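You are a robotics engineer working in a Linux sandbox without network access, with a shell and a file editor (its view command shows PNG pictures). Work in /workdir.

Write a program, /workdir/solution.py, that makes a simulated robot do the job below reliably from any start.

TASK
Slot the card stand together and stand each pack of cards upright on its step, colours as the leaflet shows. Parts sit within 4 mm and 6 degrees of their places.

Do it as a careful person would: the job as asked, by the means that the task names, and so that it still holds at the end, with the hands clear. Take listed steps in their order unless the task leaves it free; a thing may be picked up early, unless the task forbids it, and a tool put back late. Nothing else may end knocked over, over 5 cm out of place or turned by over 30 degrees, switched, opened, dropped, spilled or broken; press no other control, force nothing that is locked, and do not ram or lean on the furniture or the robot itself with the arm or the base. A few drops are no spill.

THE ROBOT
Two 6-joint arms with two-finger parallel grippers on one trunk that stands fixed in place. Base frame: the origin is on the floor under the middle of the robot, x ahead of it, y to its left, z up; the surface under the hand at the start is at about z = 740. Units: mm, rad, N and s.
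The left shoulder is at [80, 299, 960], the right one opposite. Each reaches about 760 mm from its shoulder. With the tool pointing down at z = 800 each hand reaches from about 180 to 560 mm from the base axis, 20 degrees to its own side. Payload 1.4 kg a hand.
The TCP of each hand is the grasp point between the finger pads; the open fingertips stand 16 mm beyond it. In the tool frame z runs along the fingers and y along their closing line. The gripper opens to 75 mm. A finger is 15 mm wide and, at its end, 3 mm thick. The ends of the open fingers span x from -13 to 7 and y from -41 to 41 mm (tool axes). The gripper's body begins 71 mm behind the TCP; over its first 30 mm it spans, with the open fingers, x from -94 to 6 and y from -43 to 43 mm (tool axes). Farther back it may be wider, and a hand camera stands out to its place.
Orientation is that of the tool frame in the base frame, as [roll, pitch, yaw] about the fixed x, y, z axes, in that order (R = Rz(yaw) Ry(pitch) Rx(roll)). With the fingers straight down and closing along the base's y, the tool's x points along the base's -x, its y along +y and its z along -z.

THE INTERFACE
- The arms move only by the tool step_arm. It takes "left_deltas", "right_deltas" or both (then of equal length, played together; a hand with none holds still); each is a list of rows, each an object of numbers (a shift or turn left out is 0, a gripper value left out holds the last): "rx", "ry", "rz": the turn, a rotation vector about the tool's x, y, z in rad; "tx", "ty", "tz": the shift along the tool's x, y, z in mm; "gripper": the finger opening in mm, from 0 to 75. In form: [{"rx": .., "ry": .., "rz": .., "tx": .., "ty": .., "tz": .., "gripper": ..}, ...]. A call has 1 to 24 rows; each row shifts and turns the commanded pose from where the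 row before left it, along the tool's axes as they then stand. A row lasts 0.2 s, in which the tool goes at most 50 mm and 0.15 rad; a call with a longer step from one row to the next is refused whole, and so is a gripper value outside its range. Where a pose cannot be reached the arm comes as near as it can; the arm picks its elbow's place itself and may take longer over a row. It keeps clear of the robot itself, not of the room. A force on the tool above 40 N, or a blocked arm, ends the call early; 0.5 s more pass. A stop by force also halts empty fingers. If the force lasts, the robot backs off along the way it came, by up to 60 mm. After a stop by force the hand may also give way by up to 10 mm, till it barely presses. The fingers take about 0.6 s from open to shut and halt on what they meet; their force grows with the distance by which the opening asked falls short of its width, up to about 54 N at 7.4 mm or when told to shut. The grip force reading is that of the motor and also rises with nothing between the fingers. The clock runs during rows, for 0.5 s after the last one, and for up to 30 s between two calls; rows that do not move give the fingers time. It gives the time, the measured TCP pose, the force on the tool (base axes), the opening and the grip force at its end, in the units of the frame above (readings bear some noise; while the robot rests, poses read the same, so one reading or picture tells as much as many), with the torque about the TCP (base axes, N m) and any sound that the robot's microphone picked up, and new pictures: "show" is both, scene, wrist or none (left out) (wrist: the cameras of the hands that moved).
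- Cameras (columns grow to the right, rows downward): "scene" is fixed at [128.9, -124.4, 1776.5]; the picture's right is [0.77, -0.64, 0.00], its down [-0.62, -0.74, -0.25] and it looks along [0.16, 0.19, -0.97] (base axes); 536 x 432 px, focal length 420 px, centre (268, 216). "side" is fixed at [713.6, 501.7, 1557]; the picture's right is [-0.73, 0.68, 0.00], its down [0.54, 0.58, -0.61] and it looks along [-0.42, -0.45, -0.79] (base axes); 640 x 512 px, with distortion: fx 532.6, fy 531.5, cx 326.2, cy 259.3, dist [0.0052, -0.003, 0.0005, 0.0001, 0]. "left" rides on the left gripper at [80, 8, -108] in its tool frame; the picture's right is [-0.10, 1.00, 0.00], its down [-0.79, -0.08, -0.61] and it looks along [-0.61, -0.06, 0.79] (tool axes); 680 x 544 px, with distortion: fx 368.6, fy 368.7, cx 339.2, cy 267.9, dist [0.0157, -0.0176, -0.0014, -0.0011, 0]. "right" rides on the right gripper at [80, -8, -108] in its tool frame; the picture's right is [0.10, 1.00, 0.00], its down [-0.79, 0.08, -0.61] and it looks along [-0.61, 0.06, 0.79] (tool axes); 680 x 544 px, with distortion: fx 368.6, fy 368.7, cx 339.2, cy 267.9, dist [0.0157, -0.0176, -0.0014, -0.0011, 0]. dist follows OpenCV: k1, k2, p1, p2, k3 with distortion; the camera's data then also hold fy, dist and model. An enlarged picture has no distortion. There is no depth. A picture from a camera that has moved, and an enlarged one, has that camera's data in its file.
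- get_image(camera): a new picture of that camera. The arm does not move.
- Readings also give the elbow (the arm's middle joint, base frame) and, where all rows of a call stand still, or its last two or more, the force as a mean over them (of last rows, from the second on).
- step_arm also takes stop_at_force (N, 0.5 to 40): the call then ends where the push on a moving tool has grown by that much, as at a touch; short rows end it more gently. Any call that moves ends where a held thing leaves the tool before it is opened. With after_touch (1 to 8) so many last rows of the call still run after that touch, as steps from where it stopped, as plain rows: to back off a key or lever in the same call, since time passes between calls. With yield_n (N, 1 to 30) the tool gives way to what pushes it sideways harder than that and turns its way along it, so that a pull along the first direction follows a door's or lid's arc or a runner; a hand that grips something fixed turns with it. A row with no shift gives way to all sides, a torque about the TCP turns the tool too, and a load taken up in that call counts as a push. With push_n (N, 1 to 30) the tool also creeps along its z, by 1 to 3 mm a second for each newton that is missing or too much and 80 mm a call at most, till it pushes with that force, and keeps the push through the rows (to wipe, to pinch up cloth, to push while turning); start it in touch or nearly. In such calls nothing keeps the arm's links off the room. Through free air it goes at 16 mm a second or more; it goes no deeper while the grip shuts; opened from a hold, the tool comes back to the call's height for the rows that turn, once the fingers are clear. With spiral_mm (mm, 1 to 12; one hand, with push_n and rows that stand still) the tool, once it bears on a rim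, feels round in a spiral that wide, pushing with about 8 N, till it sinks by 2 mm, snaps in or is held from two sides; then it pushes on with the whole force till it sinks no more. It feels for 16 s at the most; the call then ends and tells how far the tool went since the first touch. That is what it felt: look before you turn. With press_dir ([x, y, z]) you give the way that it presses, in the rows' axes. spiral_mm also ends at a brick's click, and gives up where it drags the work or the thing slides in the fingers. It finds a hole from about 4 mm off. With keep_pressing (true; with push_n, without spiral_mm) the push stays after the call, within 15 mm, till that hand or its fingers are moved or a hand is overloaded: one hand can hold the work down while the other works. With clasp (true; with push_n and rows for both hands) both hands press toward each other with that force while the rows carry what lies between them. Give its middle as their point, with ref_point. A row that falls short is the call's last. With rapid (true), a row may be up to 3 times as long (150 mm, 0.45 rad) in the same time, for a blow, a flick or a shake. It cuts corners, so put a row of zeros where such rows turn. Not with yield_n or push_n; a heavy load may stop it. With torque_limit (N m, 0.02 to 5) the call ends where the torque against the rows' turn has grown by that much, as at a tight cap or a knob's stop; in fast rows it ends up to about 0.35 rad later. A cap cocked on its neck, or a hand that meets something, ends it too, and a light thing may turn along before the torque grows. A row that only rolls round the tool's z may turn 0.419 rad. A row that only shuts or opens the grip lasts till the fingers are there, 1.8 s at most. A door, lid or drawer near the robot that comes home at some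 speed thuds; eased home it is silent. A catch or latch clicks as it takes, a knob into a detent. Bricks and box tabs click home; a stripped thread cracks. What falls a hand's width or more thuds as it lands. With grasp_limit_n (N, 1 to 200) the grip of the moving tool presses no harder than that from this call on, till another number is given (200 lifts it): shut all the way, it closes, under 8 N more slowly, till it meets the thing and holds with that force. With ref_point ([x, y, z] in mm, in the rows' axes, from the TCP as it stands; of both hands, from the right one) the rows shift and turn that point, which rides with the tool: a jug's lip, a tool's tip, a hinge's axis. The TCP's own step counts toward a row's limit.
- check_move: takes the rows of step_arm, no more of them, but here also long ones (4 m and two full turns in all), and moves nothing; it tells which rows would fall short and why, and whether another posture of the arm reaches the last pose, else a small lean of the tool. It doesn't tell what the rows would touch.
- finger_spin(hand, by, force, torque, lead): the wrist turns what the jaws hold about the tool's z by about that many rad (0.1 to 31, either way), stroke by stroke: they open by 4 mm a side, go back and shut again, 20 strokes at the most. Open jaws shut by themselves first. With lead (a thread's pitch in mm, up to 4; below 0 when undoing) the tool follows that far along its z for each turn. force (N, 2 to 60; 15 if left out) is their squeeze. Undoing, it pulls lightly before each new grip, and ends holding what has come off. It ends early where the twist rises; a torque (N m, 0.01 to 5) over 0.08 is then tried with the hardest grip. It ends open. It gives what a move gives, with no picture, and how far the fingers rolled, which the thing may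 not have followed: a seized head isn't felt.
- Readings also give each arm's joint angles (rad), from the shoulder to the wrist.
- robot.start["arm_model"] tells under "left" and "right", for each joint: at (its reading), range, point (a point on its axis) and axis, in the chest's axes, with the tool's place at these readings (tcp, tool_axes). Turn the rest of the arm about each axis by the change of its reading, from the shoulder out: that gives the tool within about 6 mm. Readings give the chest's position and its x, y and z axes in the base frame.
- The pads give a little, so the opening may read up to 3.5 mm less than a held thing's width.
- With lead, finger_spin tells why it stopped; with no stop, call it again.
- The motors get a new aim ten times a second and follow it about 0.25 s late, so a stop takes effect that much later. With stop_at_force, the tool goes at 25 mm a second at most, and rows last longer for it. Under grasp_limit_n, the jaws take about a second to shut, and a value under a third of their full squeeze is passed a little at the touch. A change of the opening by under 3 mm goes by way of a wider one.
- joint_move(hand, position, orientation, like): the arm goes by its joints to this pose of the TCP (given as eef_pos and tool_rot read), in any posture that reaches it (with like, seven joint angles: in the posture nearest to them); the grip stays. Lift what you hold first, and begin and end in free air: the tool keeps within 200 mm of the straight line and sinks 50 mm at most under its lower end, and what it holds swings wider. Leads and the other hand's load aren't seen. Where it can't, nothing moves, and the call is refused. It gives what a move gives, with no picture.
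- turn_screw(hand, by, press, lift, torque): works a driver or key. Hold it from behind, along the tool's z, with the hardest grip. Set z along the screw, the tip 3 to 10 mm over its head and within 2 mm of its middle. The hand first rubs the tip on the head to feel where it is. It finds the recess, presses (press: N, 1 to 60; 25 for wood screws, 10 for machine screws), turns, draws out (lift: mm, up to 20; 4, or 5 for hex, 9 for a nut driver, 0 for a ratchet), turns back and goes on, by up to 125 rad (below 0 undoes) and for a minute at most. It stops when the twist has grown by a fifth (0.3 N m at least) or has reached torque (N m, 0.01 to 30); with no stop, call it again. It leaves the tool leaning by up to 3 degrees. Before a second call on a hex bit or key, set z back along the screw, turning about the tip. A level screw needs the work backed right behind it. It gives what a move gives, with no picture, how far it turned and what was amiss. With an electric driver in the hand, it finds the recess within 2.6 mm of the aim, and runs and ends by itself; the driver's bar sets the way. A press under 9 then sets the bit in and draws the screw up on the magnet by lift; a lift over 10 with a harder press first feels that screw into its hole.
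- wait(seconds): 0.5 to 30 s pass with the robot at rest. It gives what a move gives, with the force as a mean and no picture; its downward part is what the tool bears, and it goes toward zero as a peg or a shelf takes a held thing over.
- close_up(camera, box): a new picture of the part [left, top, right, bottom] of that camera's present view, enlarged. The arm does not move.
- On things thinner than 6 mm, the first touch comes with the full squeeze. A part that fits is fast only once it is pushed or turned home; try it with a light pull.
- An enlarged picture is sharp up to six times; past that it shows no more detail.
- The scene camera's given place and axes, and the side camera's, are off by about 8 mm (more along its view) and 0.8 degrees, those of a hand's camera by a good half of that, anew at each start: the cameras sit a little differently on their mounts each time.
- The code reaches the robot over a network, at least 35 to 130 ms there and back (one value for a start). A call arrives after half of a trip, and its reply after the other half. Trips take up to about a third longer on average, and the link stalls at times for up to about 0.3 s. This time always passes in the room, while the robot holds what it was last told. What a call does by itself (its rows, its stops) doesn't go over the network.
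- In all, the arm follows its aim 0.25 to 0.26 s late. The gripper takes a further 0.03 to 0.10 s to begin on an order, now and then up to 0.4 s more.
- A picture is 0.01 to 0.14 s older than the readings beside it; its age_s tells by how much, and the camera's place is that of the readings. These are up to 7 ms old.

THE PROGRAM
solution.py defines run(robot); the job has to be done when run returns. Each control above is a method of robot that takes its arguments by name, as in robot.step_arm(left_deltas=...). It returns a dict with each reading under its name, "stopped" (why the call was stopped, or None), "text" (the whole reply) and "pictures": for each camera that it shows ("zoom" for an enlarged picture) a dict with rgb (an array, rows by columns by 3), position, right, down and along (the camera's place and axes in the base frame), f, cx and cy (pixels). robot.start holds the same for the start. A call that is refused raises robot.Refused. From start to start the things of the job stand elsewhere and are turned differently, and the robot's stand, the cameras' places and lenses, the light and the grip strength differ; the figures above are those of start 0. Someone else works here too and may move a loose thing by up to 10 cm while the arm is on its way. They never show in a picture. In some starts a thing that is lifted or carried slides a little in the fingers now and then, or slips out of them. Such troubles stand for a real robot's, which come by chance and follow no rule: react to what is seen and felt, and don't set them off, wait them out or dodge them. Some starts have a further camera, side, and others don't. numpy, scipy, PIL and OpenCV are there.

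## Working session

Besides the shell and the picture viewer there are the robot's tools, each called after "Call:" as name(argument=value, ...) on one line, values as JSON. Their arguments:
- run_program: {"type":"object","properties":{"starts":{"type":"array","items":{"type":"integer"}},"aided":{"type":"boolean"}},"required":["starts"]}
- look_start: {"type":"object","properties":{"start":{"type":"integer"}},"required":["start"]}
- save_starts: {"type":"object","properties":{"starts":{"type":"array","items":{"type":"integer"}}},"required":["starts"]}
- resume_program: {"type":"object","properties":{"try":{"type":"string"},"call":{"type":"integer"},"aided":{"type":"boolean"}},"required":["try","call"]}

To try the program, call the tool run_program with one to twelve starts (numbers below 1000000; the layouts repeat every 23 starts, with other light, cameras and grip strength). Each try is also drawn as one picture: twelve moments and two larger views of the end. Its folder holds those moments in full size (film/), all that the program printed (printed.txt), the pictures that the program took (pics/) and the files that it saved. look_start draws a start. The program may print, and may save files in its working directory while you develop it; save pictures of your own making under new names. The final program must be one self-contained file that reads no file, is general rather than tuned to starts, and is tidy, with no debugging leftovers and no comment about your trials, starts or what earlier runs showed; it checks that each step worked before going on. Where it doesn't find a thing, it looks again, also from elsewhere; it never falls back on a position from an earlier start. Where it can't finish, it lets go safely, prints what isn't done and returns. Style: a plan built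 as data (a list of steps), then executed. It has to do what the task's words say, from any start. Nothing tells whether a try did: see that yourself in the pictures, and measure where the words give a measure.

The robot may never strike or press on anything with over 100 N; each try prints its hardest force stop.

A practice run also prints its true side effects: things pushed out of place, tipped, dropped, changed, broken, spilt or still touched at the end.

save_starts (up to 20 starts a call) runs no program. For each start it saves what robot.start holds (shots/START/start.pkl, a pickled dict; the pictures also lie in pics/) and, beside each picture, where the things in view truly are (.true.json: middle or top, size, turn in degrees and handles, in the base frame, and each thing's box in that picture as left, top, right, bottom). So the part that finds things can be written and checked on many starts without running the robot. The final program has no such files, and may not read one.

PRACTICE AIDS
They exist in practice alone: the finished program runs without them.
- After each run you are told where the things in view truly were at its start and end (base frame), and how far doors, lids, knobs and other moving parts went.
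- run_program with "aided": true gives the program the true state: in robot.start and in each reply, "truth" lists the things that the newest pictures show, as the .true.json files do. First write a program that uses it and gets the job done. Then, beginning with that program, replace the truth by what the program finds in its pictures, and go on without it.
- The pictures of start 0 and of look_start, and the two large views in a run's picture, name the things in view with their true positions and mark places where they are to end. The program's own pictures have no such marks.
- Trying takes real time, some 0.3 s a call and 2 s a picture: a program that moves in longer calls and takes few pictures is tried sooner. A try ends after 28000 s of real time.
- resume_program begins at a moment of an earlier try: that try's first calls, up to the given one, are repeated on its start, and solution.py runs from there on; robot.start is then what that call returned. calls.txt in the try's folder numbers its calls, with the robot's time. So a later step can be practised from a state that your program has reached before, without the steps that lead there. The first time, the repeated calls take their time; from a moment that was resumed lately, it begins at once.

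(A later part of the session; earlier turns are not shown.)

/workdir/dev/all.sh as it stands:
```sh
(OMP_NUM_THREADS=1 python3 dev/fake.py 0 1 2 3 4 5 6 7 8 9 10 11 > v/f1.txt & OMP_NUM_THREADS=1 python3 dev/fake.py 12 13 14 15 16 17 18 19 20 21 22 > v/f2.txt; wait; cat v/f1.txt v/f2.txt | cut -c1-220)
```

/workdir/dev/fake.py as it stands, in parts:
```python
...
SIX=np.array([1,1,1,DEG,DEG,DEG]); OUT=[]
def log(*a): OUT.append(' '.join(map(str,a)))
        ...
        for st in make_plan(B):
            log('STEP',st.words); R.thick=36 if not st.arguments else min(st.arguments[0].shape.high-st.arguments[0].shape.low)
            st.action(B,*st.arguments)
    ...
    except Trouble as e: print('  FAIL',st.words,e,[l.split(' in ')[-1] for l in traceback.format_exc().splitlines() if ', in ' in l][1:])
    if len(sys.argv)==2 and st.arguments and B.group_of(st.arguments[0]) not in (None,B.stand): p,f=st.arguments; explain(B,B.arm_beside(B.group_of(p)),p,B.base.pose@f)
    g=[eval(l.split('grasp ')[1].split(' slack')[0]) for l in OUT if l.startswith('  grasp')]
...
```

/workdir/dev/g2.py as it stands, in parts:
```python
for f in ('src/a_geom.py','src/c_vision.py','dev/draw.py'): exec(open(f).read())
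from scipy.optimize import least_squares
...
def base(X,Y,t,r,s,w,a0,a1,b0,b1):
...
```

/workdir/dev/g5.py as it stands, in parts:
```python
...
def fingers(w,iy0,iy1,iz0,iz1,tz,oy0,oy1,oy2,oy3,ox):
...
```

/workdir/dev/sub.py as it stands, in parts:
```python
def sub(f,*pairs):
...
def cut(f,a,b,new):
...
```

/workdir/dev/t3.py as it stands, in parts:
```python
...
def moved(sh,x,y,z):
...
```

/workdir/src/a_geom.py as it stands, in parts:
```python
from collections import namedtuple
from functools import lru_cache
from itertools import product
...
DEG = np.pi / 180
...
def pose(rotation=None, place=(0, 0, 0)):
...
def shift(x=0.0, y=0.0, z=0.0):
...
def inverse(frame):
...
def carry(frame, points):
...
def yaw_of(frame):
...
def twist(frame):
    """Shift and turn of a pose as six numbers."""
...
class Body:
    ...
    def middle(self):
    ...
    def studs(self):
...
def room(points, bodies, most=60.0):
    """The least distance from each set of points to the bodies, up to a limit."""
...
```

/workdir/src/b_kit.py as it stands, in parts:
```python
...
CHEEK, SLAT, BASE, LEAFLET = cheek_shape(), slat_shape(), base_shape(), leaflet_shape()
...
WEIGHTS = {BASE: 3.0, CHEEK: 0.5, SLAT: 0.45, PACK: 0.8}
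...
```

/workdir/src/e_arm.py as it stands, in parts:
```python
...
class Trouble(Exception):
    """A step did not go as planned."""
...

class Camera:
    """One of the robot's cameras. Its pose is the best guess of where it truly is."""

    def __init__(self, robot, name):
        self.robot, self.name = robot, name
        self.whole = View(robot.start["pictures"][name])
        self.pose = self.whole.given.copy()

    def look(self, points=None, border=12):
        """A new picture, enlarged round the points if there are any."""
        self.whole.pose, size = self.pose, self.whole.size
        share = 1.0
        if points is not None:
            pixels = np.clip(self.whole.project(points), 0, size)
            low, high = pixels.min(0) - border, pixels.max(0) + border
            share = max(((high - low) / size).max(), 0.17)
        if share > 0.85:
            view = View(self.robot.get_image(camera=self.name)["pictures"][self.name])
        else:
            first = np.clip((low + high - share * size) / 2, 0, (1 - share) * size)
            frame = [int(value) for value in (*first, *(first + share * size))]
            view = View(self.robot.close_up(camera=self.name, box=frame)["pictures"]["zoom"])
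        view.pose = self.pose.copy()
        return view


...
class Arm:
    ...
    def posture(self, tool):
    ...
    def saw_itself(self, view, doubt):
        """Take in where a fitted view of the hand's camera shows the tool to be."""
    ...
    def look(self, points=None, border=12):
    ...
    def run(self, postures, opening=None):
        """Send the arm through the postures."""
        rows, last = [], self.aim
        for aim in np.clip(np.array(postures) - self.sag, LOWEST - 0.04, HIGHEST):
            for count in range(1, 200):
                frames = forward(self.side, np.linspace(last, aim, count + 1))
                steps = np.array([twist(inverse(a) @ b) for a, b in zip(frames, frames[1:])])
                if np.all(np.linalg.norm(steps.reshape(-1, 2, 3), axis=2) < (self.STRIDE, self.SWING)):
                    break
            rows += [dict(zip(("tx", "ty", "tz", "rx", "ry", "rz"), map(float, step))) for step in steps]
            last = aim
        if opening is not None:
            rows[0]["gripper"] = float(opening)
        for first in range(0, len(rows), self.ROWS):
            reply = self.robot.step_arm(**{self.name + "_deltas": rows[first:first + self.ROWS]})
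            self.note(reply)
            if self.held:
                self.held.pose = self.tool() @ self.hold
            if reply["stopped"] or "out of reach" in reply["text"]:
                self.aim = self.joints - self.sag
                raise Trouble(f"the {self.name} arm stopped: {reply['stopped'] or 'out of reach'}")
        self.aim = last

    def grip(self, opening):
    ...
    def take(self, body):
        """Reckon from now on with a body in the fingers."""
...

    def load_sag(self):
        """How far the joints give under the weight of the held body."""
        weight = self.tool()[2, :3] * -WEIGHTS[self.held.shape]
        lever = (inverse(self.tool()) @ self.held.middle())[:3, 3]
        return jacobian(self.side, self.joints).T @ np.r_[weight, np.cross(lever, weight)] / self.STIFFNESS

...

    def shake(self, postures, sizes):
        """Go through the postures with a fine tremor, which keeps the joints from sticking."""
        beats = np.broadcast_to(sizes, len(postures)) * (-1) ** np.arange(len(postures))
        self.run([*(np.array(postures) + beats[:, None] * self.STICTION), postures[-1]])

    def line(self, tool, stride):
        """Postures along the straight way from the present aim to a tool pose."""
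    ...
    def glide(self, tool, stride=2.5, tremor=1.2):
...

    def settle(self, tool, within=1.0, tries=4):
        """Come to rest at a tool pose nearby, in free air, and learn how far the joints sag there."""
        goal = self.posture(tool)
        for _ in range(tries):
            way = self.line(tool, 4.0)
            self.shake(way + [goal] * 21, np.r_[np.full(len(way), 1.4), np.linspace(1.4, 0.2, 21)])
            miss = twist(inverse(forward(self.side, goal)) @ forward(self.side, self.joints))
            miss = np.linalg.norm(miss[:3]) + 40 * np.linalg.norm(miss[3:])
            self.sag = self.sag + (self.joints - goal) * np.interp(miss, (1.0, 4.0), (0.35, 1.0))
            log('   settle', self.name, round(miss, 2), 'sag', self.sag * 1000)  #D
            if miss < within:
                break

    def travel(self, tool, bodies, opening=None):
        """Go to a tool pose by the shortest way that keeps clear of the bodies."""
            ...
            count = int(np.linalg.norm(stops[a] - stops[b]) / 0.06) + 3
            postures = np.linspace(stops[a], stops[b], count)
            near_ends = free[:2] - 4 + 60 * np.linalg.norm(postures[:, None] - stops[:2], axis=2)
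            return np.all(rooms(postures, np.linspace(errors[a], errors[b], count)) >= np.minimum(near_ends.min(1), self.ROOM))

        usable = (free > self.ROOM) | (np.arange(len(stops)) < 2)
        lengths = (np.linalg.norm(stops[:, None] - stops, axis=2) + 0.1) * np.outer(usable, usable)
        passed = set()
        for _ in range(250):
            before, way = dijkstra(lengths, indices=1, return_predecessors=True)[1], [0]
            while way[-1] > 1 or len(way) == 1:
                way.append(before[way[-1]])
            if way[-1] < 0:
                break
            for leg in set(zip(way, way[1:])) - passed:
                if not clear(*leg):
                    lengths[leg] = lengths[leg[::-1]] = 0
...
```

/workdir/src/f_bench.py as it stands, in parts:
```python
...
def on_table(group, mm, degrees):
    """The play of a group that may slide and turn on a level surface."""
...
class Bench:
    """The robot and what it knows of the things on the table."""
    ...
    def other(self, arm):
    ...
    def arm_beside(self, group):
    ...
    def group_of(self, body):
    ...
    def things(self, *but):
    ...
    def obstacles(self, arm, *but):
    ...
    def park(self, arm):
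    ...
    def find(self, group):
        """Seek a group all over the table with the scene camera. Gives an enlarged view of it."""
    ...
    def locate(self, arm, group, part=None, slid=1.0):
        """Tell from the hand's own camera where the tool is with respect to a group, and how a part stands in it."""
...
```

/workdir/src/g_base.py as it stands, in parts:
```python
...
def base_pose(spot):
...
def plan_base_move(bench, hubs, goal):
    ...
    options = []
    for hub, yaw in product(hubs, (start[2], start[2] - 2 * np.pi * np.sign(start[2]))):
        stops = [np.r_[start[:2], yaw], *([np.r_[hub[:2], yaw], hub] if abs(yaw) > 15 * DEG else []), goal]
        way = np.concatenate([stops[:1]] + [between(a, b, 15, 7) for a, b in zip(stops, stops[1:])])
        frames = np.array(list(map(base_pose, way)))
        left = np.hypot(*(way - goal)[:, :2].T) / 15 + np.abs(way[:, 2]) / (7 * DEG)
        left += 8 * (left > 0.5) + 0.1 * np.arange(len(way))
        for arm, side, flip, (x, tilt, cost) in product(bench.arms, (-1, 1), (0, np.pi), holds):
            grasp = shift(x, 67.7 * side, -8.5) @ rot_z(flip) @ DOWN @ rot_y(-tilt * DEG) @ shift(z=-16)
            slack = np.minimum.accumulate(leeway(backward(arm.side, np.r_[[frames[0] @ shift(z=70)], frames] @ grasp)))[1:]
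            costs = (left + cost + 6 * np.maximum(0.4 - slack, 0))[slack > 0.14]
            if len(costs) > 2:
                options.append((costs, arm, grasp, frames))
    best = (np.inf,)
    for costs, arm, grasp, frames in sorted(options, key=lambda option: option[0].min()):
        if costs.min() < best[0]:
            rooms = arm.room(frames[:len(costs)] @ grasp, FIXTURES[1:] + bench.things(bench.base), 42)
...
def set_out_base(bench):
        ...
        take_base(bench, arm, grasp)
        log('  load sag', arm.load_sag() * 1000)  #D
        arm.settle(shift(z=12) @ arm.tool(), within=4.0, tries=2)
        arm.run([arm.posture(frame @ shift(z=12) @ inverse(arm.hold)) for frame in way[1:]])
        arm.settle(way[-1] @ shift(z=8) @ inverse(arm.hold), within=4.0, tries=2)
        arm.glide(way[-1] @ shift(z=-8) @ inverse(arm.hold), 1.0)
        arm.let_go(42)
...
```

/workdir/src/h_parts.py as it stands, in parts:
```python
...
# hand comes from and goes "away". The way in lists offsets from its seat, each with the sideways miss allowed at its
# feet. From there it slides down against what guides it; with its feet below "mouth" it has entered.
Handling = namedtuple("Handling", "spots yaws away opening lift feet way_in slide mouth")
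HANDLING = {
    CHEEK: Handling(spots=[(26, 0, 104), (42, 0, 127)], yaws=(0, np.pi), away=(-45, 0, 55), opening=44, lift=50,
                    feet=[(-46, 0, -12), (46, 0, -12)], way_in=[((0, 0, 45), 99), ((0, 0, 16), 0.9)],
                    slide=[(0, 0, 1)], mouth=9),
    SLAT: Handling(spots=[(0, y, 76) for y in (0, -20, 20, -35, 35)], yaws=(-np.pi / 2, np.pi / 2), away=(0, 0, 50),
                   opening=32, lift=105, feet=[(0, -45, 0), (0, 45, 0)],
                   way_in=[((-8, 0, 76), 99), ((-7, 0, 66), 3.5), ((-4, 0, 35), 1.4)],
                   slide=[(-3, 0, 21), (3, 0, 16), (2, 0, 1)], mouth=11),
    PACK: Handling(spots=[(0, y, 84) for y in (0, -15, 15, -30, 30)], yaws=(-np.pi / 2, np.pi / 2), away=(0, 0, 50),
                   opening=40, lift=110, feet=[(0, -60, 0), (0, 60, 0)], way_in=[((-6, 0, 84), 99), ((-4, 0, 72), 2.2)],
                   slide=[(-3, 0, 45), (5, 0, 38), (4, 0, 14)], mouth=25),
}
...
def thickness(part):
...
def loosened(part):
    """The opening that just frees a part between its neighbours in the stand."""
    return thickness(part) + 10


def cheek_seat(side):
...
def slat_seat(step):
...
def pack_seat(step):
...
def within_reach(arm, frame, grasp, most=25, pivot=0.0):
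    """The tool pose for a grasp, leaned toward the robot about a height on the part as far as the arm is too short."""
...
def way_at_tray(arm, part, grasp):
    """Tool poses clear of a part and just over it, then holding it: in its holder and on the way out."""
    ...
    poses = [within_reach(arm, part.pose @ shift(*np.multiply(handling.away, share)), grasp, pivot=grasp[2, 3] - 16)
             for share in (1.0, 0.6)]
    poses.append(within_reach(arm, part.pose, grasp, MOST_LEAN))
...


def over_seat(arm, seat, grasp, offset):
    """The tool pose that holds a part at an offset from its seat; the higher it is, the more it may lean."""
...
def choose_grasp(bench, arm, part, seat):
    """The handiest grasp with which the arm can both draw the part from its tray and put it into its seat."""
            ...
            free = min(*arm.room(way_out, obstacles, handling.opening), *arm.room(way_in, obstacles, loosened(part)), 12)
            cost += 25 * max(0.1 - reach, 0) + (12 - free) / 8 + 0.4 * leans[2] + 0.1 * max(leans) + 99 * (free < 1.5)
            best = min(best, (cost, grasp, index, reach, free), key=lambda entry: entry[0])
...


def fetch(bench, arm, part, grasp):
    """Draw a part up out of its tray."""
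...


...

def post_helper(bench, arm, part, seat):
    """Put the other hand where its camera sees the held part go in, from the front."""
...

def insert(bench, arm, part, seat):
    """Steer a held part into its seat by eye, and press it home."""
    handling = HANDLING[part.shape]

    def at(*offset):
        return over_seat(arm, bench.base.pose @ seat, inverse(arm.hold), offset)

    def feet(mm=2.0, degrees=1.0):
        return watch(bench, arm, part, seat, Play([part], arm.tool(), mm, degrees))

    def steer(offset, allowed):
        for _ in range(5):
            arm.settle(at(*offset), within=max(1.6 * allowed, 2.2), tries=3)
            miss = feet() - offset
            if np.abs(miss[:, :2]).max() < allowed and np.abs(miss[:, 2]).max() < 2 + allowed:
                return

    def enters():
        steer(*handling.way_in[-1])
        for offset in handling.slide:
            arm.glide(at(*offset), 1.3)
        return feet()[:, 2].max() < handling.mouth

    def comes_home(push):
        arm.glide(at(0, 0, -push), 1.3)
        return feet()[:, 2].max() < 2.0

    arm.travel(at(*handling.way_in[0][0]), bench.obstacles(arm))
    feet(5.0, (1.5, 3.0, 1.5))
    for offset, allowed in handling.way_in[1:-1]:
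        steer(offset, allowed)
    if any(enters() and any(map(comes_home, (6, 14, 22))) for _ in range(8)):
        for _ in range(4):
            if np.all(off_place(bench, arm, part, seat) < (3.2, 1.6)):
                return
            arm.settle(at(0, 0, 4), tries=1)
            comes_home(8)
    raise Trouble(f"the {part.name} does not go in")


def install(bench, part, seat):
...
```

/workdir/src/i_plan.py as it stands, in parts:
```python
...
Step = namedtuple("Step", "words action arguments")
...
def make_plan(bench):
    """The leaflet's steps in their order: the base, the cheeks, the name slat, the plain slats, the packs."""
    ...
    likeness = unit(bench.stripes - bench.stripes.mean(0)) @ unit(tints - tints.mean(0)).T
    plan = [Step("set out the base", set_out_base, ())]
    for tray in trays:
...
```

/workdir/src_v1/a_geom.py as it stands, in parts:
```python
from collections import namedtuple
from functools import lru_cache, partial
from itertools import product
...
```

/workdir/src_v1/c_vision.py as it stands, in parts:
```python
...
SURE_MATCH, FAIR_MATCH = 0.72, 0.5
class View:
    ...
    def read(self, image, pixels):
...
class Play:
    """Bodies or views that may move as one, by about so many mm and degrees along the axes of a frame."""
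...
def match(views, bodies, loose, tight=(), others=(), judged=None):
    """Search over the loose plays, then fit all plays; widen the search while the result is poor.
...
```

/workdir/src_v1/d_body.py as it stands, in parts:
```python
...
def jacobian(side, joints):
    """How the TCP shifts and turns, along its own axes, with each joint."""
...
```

View /workdir/v/a.png

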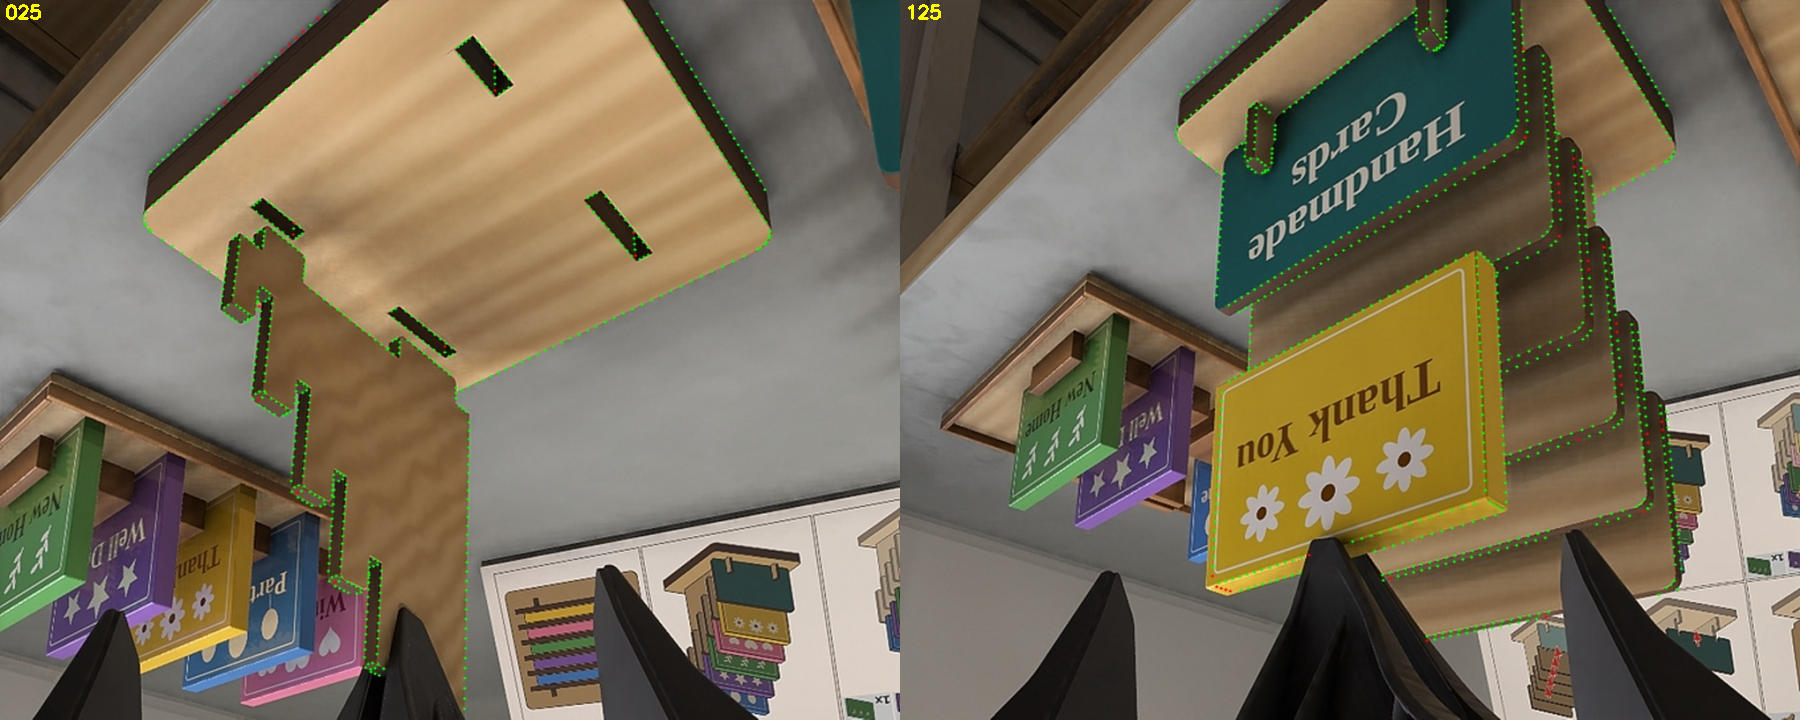

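```bash
cd /workdir && python3 - <<'E'
exec(open('dev/sub.py').read())
sub('src/e_arm.py','''class Camera:
''','''class Slipped(Trouble):
    """A held body has left the fingers."""

    def __init__(self, body):
        super().__init__(f"the {body.name} slipped out of the fingers")
        self.body = body


class Camera:
''',
'''            if self.held:
                self.held.pose = self.tool() @ self.hold
            if reply["stopped"] or "out of reach" in reply["text"]:
                self.aim = self.joints - self.sag
                raise Trouble(f"the {self.name} arm stopped: {reply['stopped'] or 'out of reach'}")
        self.aim = last
''','''            stopped = reply["stopped"] or ("out of reach" if "out of reach" in reply["text"] else "")
            self.aim = self.joints if stopped else aims[:first + self.ROWS][-1]
            if self.held:
                self.held.pose = self.tool() @ self.hold
                if "left the tool" in stopped or self.opening < 1.5:
                    raise Slipped(self.unload())
            if stopped:
                raise Trouble(f"the {self.name} arm did not get there: {stopped}")
''',
"rows, last = [], self.aim\n","rows, aims, last = [], [], self.aim\n",
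"            last = aim\n","            aims += list(np.linspace(last, aim, count + 1)[1:])\n            last = aim\n")
cut('src/e_arm.py','    def load_sag(self):','    def shake(','''    def give(self, newtons):
        """How far the joints give under a downward force on the middle of the held body."""
        force = self.tool()[2, :3] * -newtons
        lever = (self.hold @ inverse(self.held.pose) @ self.held.middle())[:3, 3]
        return jacobian(self.side, self.joints).T @ np.r_[force, np.cross(lever, force)] / self.STIFFNESS

    def unload(self):
        """Reckon no longer with the held body, and give it."""
        body = self.held
        if body:
            self.sag, self.held = np.zeros(6), None
        return body

    def let_go(self, opening):
        """Stop pressing, and open the fingers."""
        self.unload()
        self.run([self.joints] * 2)
        self.grip(opening)

''')
sub('src/e_arm.py','''    def settle(self''','''    def press(self, tool, newtons):
        """Bring the held body to a pose and bear straight down on it there, with no push to the side."""
        way = np.array(self.line(tool, 1.5) + [self.posture(tool)] * 10)
        share = np.clip((np.arange(len(way)) - len(way) + 14) / 9, 0, 1)
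        self.shake(way + share[:, None] * self.give(newtons), 1.2)

    def settle(self''')
sub('src/g_base.py',"        log('  load sag', arm.load_sag() * 1000)  #D\n","        arm.sag = arm.give(WEIGHTS[BASE])\n",
"shift(x, 67.7 * side, -8.5)","shift(x, 67.7 * side, -9.5)",
"arm.glide(way[-1] @ shift(z=-8) @ inverse(arm.hold), 1.0)","arm.press(way[-1] @ shift(z=-2) @ inverse(arm.hold), WEIGHTS[BASE])")
sub('src/h_parts.py',"lift=50,","lift=60,","((0, 0, 45), 99)","((0, 0, 52), 99)","mouth=9)","mouth=9, home=2)",
"(0, y, 76)","(0, y, 58)","lift=105","lift=118","((-8, 0, 76), 99)","((-8, 0, 88), 99)","mouth=11)","mouth=11, home=2)",
"yaws=(-np.pi / 2, np.pi / 2), away=(0, 0, 50),\n                   opening=32","yaws=(-np.pi / 2, np.pi / 2), away=(0, 0, 68),\n                   opening=32",
"(0, y, 84)","(0, y, 77)","away=(0, 0, 50)","away=(0, 0, 56)","lift=110, feet=[(0, -60, 0), (0, 60, 0)]","lift=124, feet=[(0, -45, 0), (0, 45, 0)]",
"((-6, 0, 84), 99)","((-6, 0, 94), 99)","mouth=25)","mouth=25, home=5)",'slide mouth"','slide mouth home"',
'it has entered.','it has entered, below "home" it is in.',
"return thickness(part) + 10","return thickness(part) + 7","for share in (1.0, 0.6)","for share in (1.0, 0.7)",
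"99 * (free < 1.5)","99 * (free < 0.2)")
cut('src/h_parts.py','def fetch(','def post_helper','''def pinch(arm, part, tool):
    """Come down astride a part and shut the fingers on it."""
    opening = arm.opening
    arm.settle(tool, within=3.5, tries=2)
    arm.grip(0)
    log('  gripped', arm.opening, 'q', arm.joints)  #D
    if not -3.5 < arm.opening - thickness(part) < 2:
        arm.let_go(opening)
        raise Trouble(f"the fingers missed the {part.name}")


def fetch(bench, arm, part, grasp):
    """Draw a part up out of its tray."""
    tray = bench.group_of(part)
    arm.travel(way_at_tray(arm, part, grasp)[0], bench.obstacles(arm), HANDLING[part.shape].opening)
    bench.locate(arm, tray, part)
    arm.settle(way_at_tray(arm, part, grasp)[1], within=4.0, tries=2)
    bench.locate(arm, tray, part)
    astride, *way_out = way_at_tray(arm, part, grasp)[2:]
    pinch(arm, part, astride)
    part.pose = astride @ inverse(grasp)
    tray.remove(part)
    arm.take(part)
    for tool, stride in zip(way_out, (2.0, 3.0, 8.0)):
        arm.glide(tool, stride)


def offsets(bench, part, seat):
    """How far each of a part's two feet is from its place in the stand."""
    feet = np.array(HANDLING[part.shape].feet)
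    return carry(inverse(bench.base.pose @ seat) @ part.pose, feet) - feet


def watch(bench, arm, part, seat, mm=2.0, degrees=1.0):
    """Tell from the other hand's camera how a part stands to its seat; it may have slid down in the fingers."""
    helper = bench.other(arm)
    bodies = [body for body in bench.stand if body is not part]
    low = part.shape.studs[part.shape.studs[:, 2] < 95]
    marks = BASE.studs if part.shape is CHEEK else carry(seat @ shift(-15, 0, -45), low)
    view = helper.look(np.r_[carry(part.pose, low), carry(bench.base.pose, marks)], 8 + 2 * mm)
    loose = [on_table(bodies, 1.5, 0.7), Play([part], shift(*part.middle()[:3, 3]), (mm, mm, 2 * mm), degrees)]
    sway = Play([view], bench.base.pose @ seat, 0.6, 0.25)
    if match([view], bodies + [part], loose, [sway], arm.bodies(), [bodies, [part]]) < FAIR_MATCH:
        raise Trouble(f"the {part.name} or the stand is not seen where it should be")
    helper.saw_itself(view, sway.doubt)
    if arm.held:
        log('   hold moved', twist(inverse(arm.tool() @ arm.hold) @ part.pose) / SIX, 'base', bench.base.pose[:2, 3], round(yaw_of(bench.base.pose) / DEG, 2))  #D
        arm.take(part)
    log('  watch', twist(inverse(bench.base.pose @ seat) @ part.pose) / SIX, 'F', arm.force)  #D
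    return offsets(bench, part, seat)


def rests_within(bench, arm, part, seat, sideways):
    """Whether a part that was just watched is home, and no farther than so many mm to the side of its place.

    A camera judges distance least well, so the part is taken to lie where its line of sight meets the seat.
    """
    heights = offsets(bench, part, seat)[:, 2]
    if np.abs(heights).max() > HANDLING[part.shape].home:
        return False
    sight = part.middle()[:3, 3] - bench.other(arm).camera.pose[:3, 3]
    part.pose = shift(*-heights.min() * sight / sight[2]) @ part.pose
    if arm.held:
        arm.take(part)
    log('  rests', twist(inverse(bench.base.pose @ seat) @ part.pose) / SIX)  #D
    return np.all(np.abs(offsets(bench, part, seat)[:, :2].mean(0)) < (3.5, sideways))


''')
cut('src/h_parts.py','def insert(','','''def insert(bench, arm, part, seat):
    """Steer a held part into its seat by eye, and press it home."""
    handling, feet = HANDLING[part.shape], partial(watch, bench, arm, part, seat)

    def at(*offset):
        return over_seat(arm, bench.base.pose @ seat, inverse(arm.hold), offset)

    def steer(offset, allowed):
        for _ in range(5):
            arm.settle(at(*offset), within=max(1.6 * allowed, 2.2), tries=3)
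            miss = feet() - offset
            if np.abs(miss[:, :2]).max() < allowed and np.abs(miss[:, 2]).max() < 2 + allowed:
                return

    def enters():
        steer(*handling.way_in[-1])
        for offset in handling.slide:
            arm.glide(at(*offset), 1.5)
        return feet()[:, 2].max() < handling.mouth

    def comes_home():
        for newtons in (2.5, 5.0, 8.0):
            arm.press(at(0, 0, -2), newtons)
            if feet()[:, 2].max() < handling.home:
                return True
        return False

    if np.abs(offsets(bench, part, seat)).max() > 8:
        arm.travel(at(*handling.way_in[0][0]), bench.obstacles(arm))
        feet(5.0, 2.0)
        for offset, allowed in handling.way_in[1:-1]:
            steer(offset, allowed)
        if not any(enters() and comes_home() for _ in range(6)):
            raise Trouble(f"the {part.name} does not go in")
    for sideways in (1.3, 1.6, 2.0, 2.4, 2.8):
        if rests_within(bench, arm, part, seat, sideways):
            return
        arm.settle(at(0, 0, 5), tries=1)
        comes_home()
    raise Trouble(f"the {part.name} does not come to its place")


def release(bench, arm, part, seat):
    """Let go of a part, draw the hand away and see whether it has stayed in its place."""
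    grasp = inverse(arm.hold)
    arm.let_go(loosened(part))
    bench.stand.append(part)
    arm.glide(within_reach(arm, part.pose @ shift(*HANDLING[part.shape].away), grasp, pivot=grasp[2, 3] - 16), 3.0)
    watch(bench, arm, part, seat)
    return rests_within(bench, arm, part, seat, 2.8)


def install(bench, arm, part, seat):
    """Fetch a part, put it into its seat, let go and see that it stays there."""
    if arm.held is not part:
        fetch(bench, arm, part, choose_grasp(bench, arm, part, bench.base.pose @ seat))
    post_helper(bench, arm, part, seat)
    for _ in range(3):
        insert(bench, arm, part, seat)
        if release(bench, arm, part, seat):
            return
        pinch(arm, part, part.pose @ inverse(arm.hold))
        bench.stand.remove(part)
        arm.take(part)
    raise Trouble(f"the {part.name} does not stay in its place")
''')
sub('src/a_geom.py',"import lru_cache","import lru_cache, partial")
cut('src/i_plan.py','    plan = [Step("set out','','''    arms = [bench.arm_beside(tray) for tray in trays]
    plan = [Step("set out the base", set_out_base, ())]
    for arm, tray in zip(arms, trays):
        plan.append(Step(f"slot in the {arm.name} cheek", install, (arm, tray[1], cheek_seat(arm.side))))
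    for step, slat in enumerate([teal] + [slat for slat in slats if slat is not teal]):
        plan.append(Step(f"slot in slat {step + 1} from the front", install, (arms[1], slat, slat_seat(step))))
    for step, index in zip(*linear_sum_assignment(-likeness)):
        plan.append(Step(f"stand its pack on step {step + 1}", install, (arms[0], packs[index], pack_seat(step))))
    return plan


def back_off(bench, arm):
    """Raise a hand, with what it holds, till it is clear of everything."""
    load = carry(arm.hold, arm.held.shape.studs) if arm.held else None
    for _ in range(4):
        if arm.room(arm.tool(), bench.things(arm.held), load=load) < 15:
            arm.glide(within_reach(arm, shift(*arm.tool()[:3, 3]) @ shift(z=30), pose(arm.tool())))


def take_stock(bench, trouble):
    """Get clear after a trouble, and find again what has moved."""
    for arm in bench.arms:
        back_off(bench, arm)
    if isinstance(trouble, Lost):
        bench.find(trouble.group)
    elif isinstance(trouble, Slipped) and trouble.body is bench.base:
        bench.base.pose = base_pose(np.r_[bench.base.pose[:2, 3], yaw_of(bench.base.pose)])
        bench.find(bench.stand)
    elif isinstance(trouble, Slipped):
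        for arm in bench.arms:  #D
            arm.look()  #D
            bench.park(arm)  #D
        bench.scene.look()  #D
        raise RuntimeError("dropped")


def carry_out(bench, step):
    """Do a step, and try it again after a trouble. Gives the last trouble if it cannot be done."""
    trouble = None
    for _ in range(6):
        try:
            if trouble:
                take_stock(bench, trouble)
            step.action(bench, *step.arguments)
            return None
        except Trouble as new:
            log('TROUBLE', new)  #D
            trouble = new
    return trouble


def run(robot):
    bench = Bench(robot)
    carry_out(bench, Step("find the things", get_bearings, ()))
    for step in make_plan(bench):
        log('STEP', step.words)  #D
        trouble = carry_out(bench, step)
        if trouble:
            raise trouble
    for arm in bench.arms:
        bench.park(arm)
''')
sub('dev/fake.py',"st.arguments[0].shape.high-st.arguments[0].shape.low","st.arguments[1].shape.high-st.arguments[1].shape.low","B.group_of(st.arguments[0])","B.group_of(st.arguments[1])","p,f=st.arguments;","_,p,f=st.arguments;")
E
bash dev/all.sh | cut -c1-170; python3 dev/build.py
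```

```text
0 14s rows 3700 basemoves 2 0/15 0/15 0/15 0/15 0/15 0/15 0/20 0/25 0/15 0/20 0/25 0/35 0/40 min slack/reach/free [0.31, 0.09, 3.7] cost 3.0 maxchecks 112
1 17s rows 3737 basemoves 2 0/15 0/15 0/15 0/15 0/15 0/20 0/30 0/40 0/15 0/20 0/30 0/35 0/45 min slack/reach/free [0.33, 0.06, 1.8] cost 6.5 maxchecks 168
2 15s rows 3696 basemoves 2 0/15 0/15 0/15 0/15 0/15 0/15 0/20 0/30 0/15 0/15 0/25 0/35 0/40 min slack/reach/free [0.34, 0.06, 3.8] cost 4.2 maxchecks 153
3 15s rows 3498 basemoves 1 0/15 0/15 0/15 0/15 0/15 0/20 0/30 0/35 0/15 1/20 0/30 0/40 0/45 min slack/reach/free [0.28, 0.07, 2.2] cost 6.1 maxchecks 77
4 13s rows 3486 basemoves 1 0/15 0/15 0/15 0/15 0/15 0/20 0/35 0/35 0/20 0/20 0/30 0/40 0/45 min slack/reach/free [0.3, 0.06, 3.0] cost 5.2 maxchecks 76
  FAIL slot in slat 4 from the front no free way for the left arm ['install', 'insert', 'travel']
5 13s rows 1563 basemoves 1 0/15 0/15 1/-10 1/-5 1/0 1/10 min slack/reach/free [0.33, 0.06, 2.7] cost 4.7 maxchecks 59
6 12s rows 3495 basemoves 1 0/15 0/15 0/15 0/15 0/15 0/15 0/20 0/30 0/15 0/15 0/20 0/30 0/40 min slack/reach/free [0.33, 0.06, 3.7] cost 3.2 maxchecks 105
7 13s rows 3501 basemoves 1 0/15 0/15 0/15 0/15 0/15 0/25 0/30 0/40 0/15 0/15 0/20 0/30 0/40 min slack/reach/free [0.32, 0.08, 3.7] cost 4.6 maxchecks 123
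8 13s rows 3507 basemoves 1 0/15 0/15 0/15 0/15 0/15 0/20 0/30 0/35 0/15 0/20 0/25 0/35 0/45 min slack/reach/free [0.33, 0.07, 3.7] cost 5.5 maxchecks 96
9 14s rows 3493 basemoves 1 0/15 0/15 0/15 0/15 0/15 0/20 0/30 0/35 0/15 0/20 0/30 0/40 0/45 min slack/reach/free [0.31, 0.07, 3.7] cost 5.6 maxchecks 154
10 16s rows 3718 basemoves 2 0/15 0/20 0/15 0/15 0/20 0/30 0/40 0/50 0/15 0/15 0/25 0/35 0/40 min slack/reach/free [0.19, 0.06, 2.0] cost 7.4 maxchecks 119
11 10s rows 3457 basemoves 1 0/15 0/15 0/15 0/15 0/15 0/15 0/20 0/30 0/15 0/15 0/25 0/30 0/40 min slack/reach/free [0.36, 0.11, 3.8] cost 3.0 maxchecks 68
12 13s rows 3499 basemoves 1 0/15 0/15 0/15 0/15 0/15 0/15 0/25 0/30 0/15 0/15 0/25 0/30 0/40 min slack/reach/free [0.35, 0.06, 3.8] cost 4.3 maxchecks 62
13 17s rows 3472 basemoves 1 0/15 0/20 0/15 0/15 0/20 0/25 0/35 0/45 0/15 0/15 0/25 0/30 0/30 min slack/reach/free [0.06, 0.06, 3.8] cost 7.8 maxchecks 92
14 14s rows 3492 basemoves 1 0/15 0/15 0/15 0/15 0/15 0/15 0/20 0/30 0/15 0/15 0/25 0/30 0/40 min slack/reach/free [0.36, 0.07, 3.8] cost 3.0 maxchecks 85
15 16s rows 3517 basemoves 1 0/15 0/15 0/15 0/15 0/20 0/25 0/30 0/40 0/10 0/15 0/25 0/35 0/45 min slack/reach/free [0.34, 0.06, 3.8] cost 5.5 maxchecks 120
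16 15s rows 3724 basemoves 2 0/15 0/15 0/15 0/15 0/15 0/15 0/20 0/30 0/15 0/15 0/25 0/30 0/40 min slack/reach/free [0.35, 0.06, 3.8] cost 3.7 maxchecks 148
17 15s rows 3518 basemoves 1 0/15 0/15 0/15 0/15 0/15 0/20 0/30 0/40 0/20 1/20 0/30 0/40 0/45 min slack/reach/free [0.34, 0.06, 3.0] cost 6.4 maxchecks 84
18 12s rows 3741 basemoves 2 0/15 0/15 0/15 0/15 0/15 0/15 0/25 0/30 0/15 0/15 0/20 0/30 0/40 min slack/reach/free [0.35, 0.07, 3.7] cost 3.8 maxchecks 77
19 15s rows 3528 basemoves 1 0/15 0/15 0/15 0/15 0/15 0/20 0/30 0/40 0/15 0/20 0/30 0/35 0/40 min slack/reach/free [0.26, 0.06, 3.0] cost 6.4 maxchecks 74
20 12s rows 3722 basemoves 2 0/15 0/15 0/15 0/15 0/15 0/15 0/20 0/30 0/15 0/15 0/25 0/30 0/40 min slack/reach/free [0.33, 0.07, 3.8] cost 3.0 maxchecks 83
21 12s rows 3709 basemoves 2 0/15 0/15 0/15 0/15 0/15 0/15 0/20 0/25 0/15 0/20 0/25 0/35 0/40 min slack/reach/free [0.31, 0.08, 3.7] cost 3.0 maxchecks 92
22 12s rows 3497 basemoves 1 0/15 0/15 0/15 0/15 0/15 0/15 0/20 0/30 0/15 0/15 0/20 0/30 0/40 min slack/reach/free [0.34, 0.07, 3.7] cost 4.1 maxchecks 77
1576 lines
```

```bash
cd /workdir && sed -i 's/for _ in range(250):/for _ in range(700):/' src/e_arm.py && python3 dev/build.py
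```

```text
1576 lines
```

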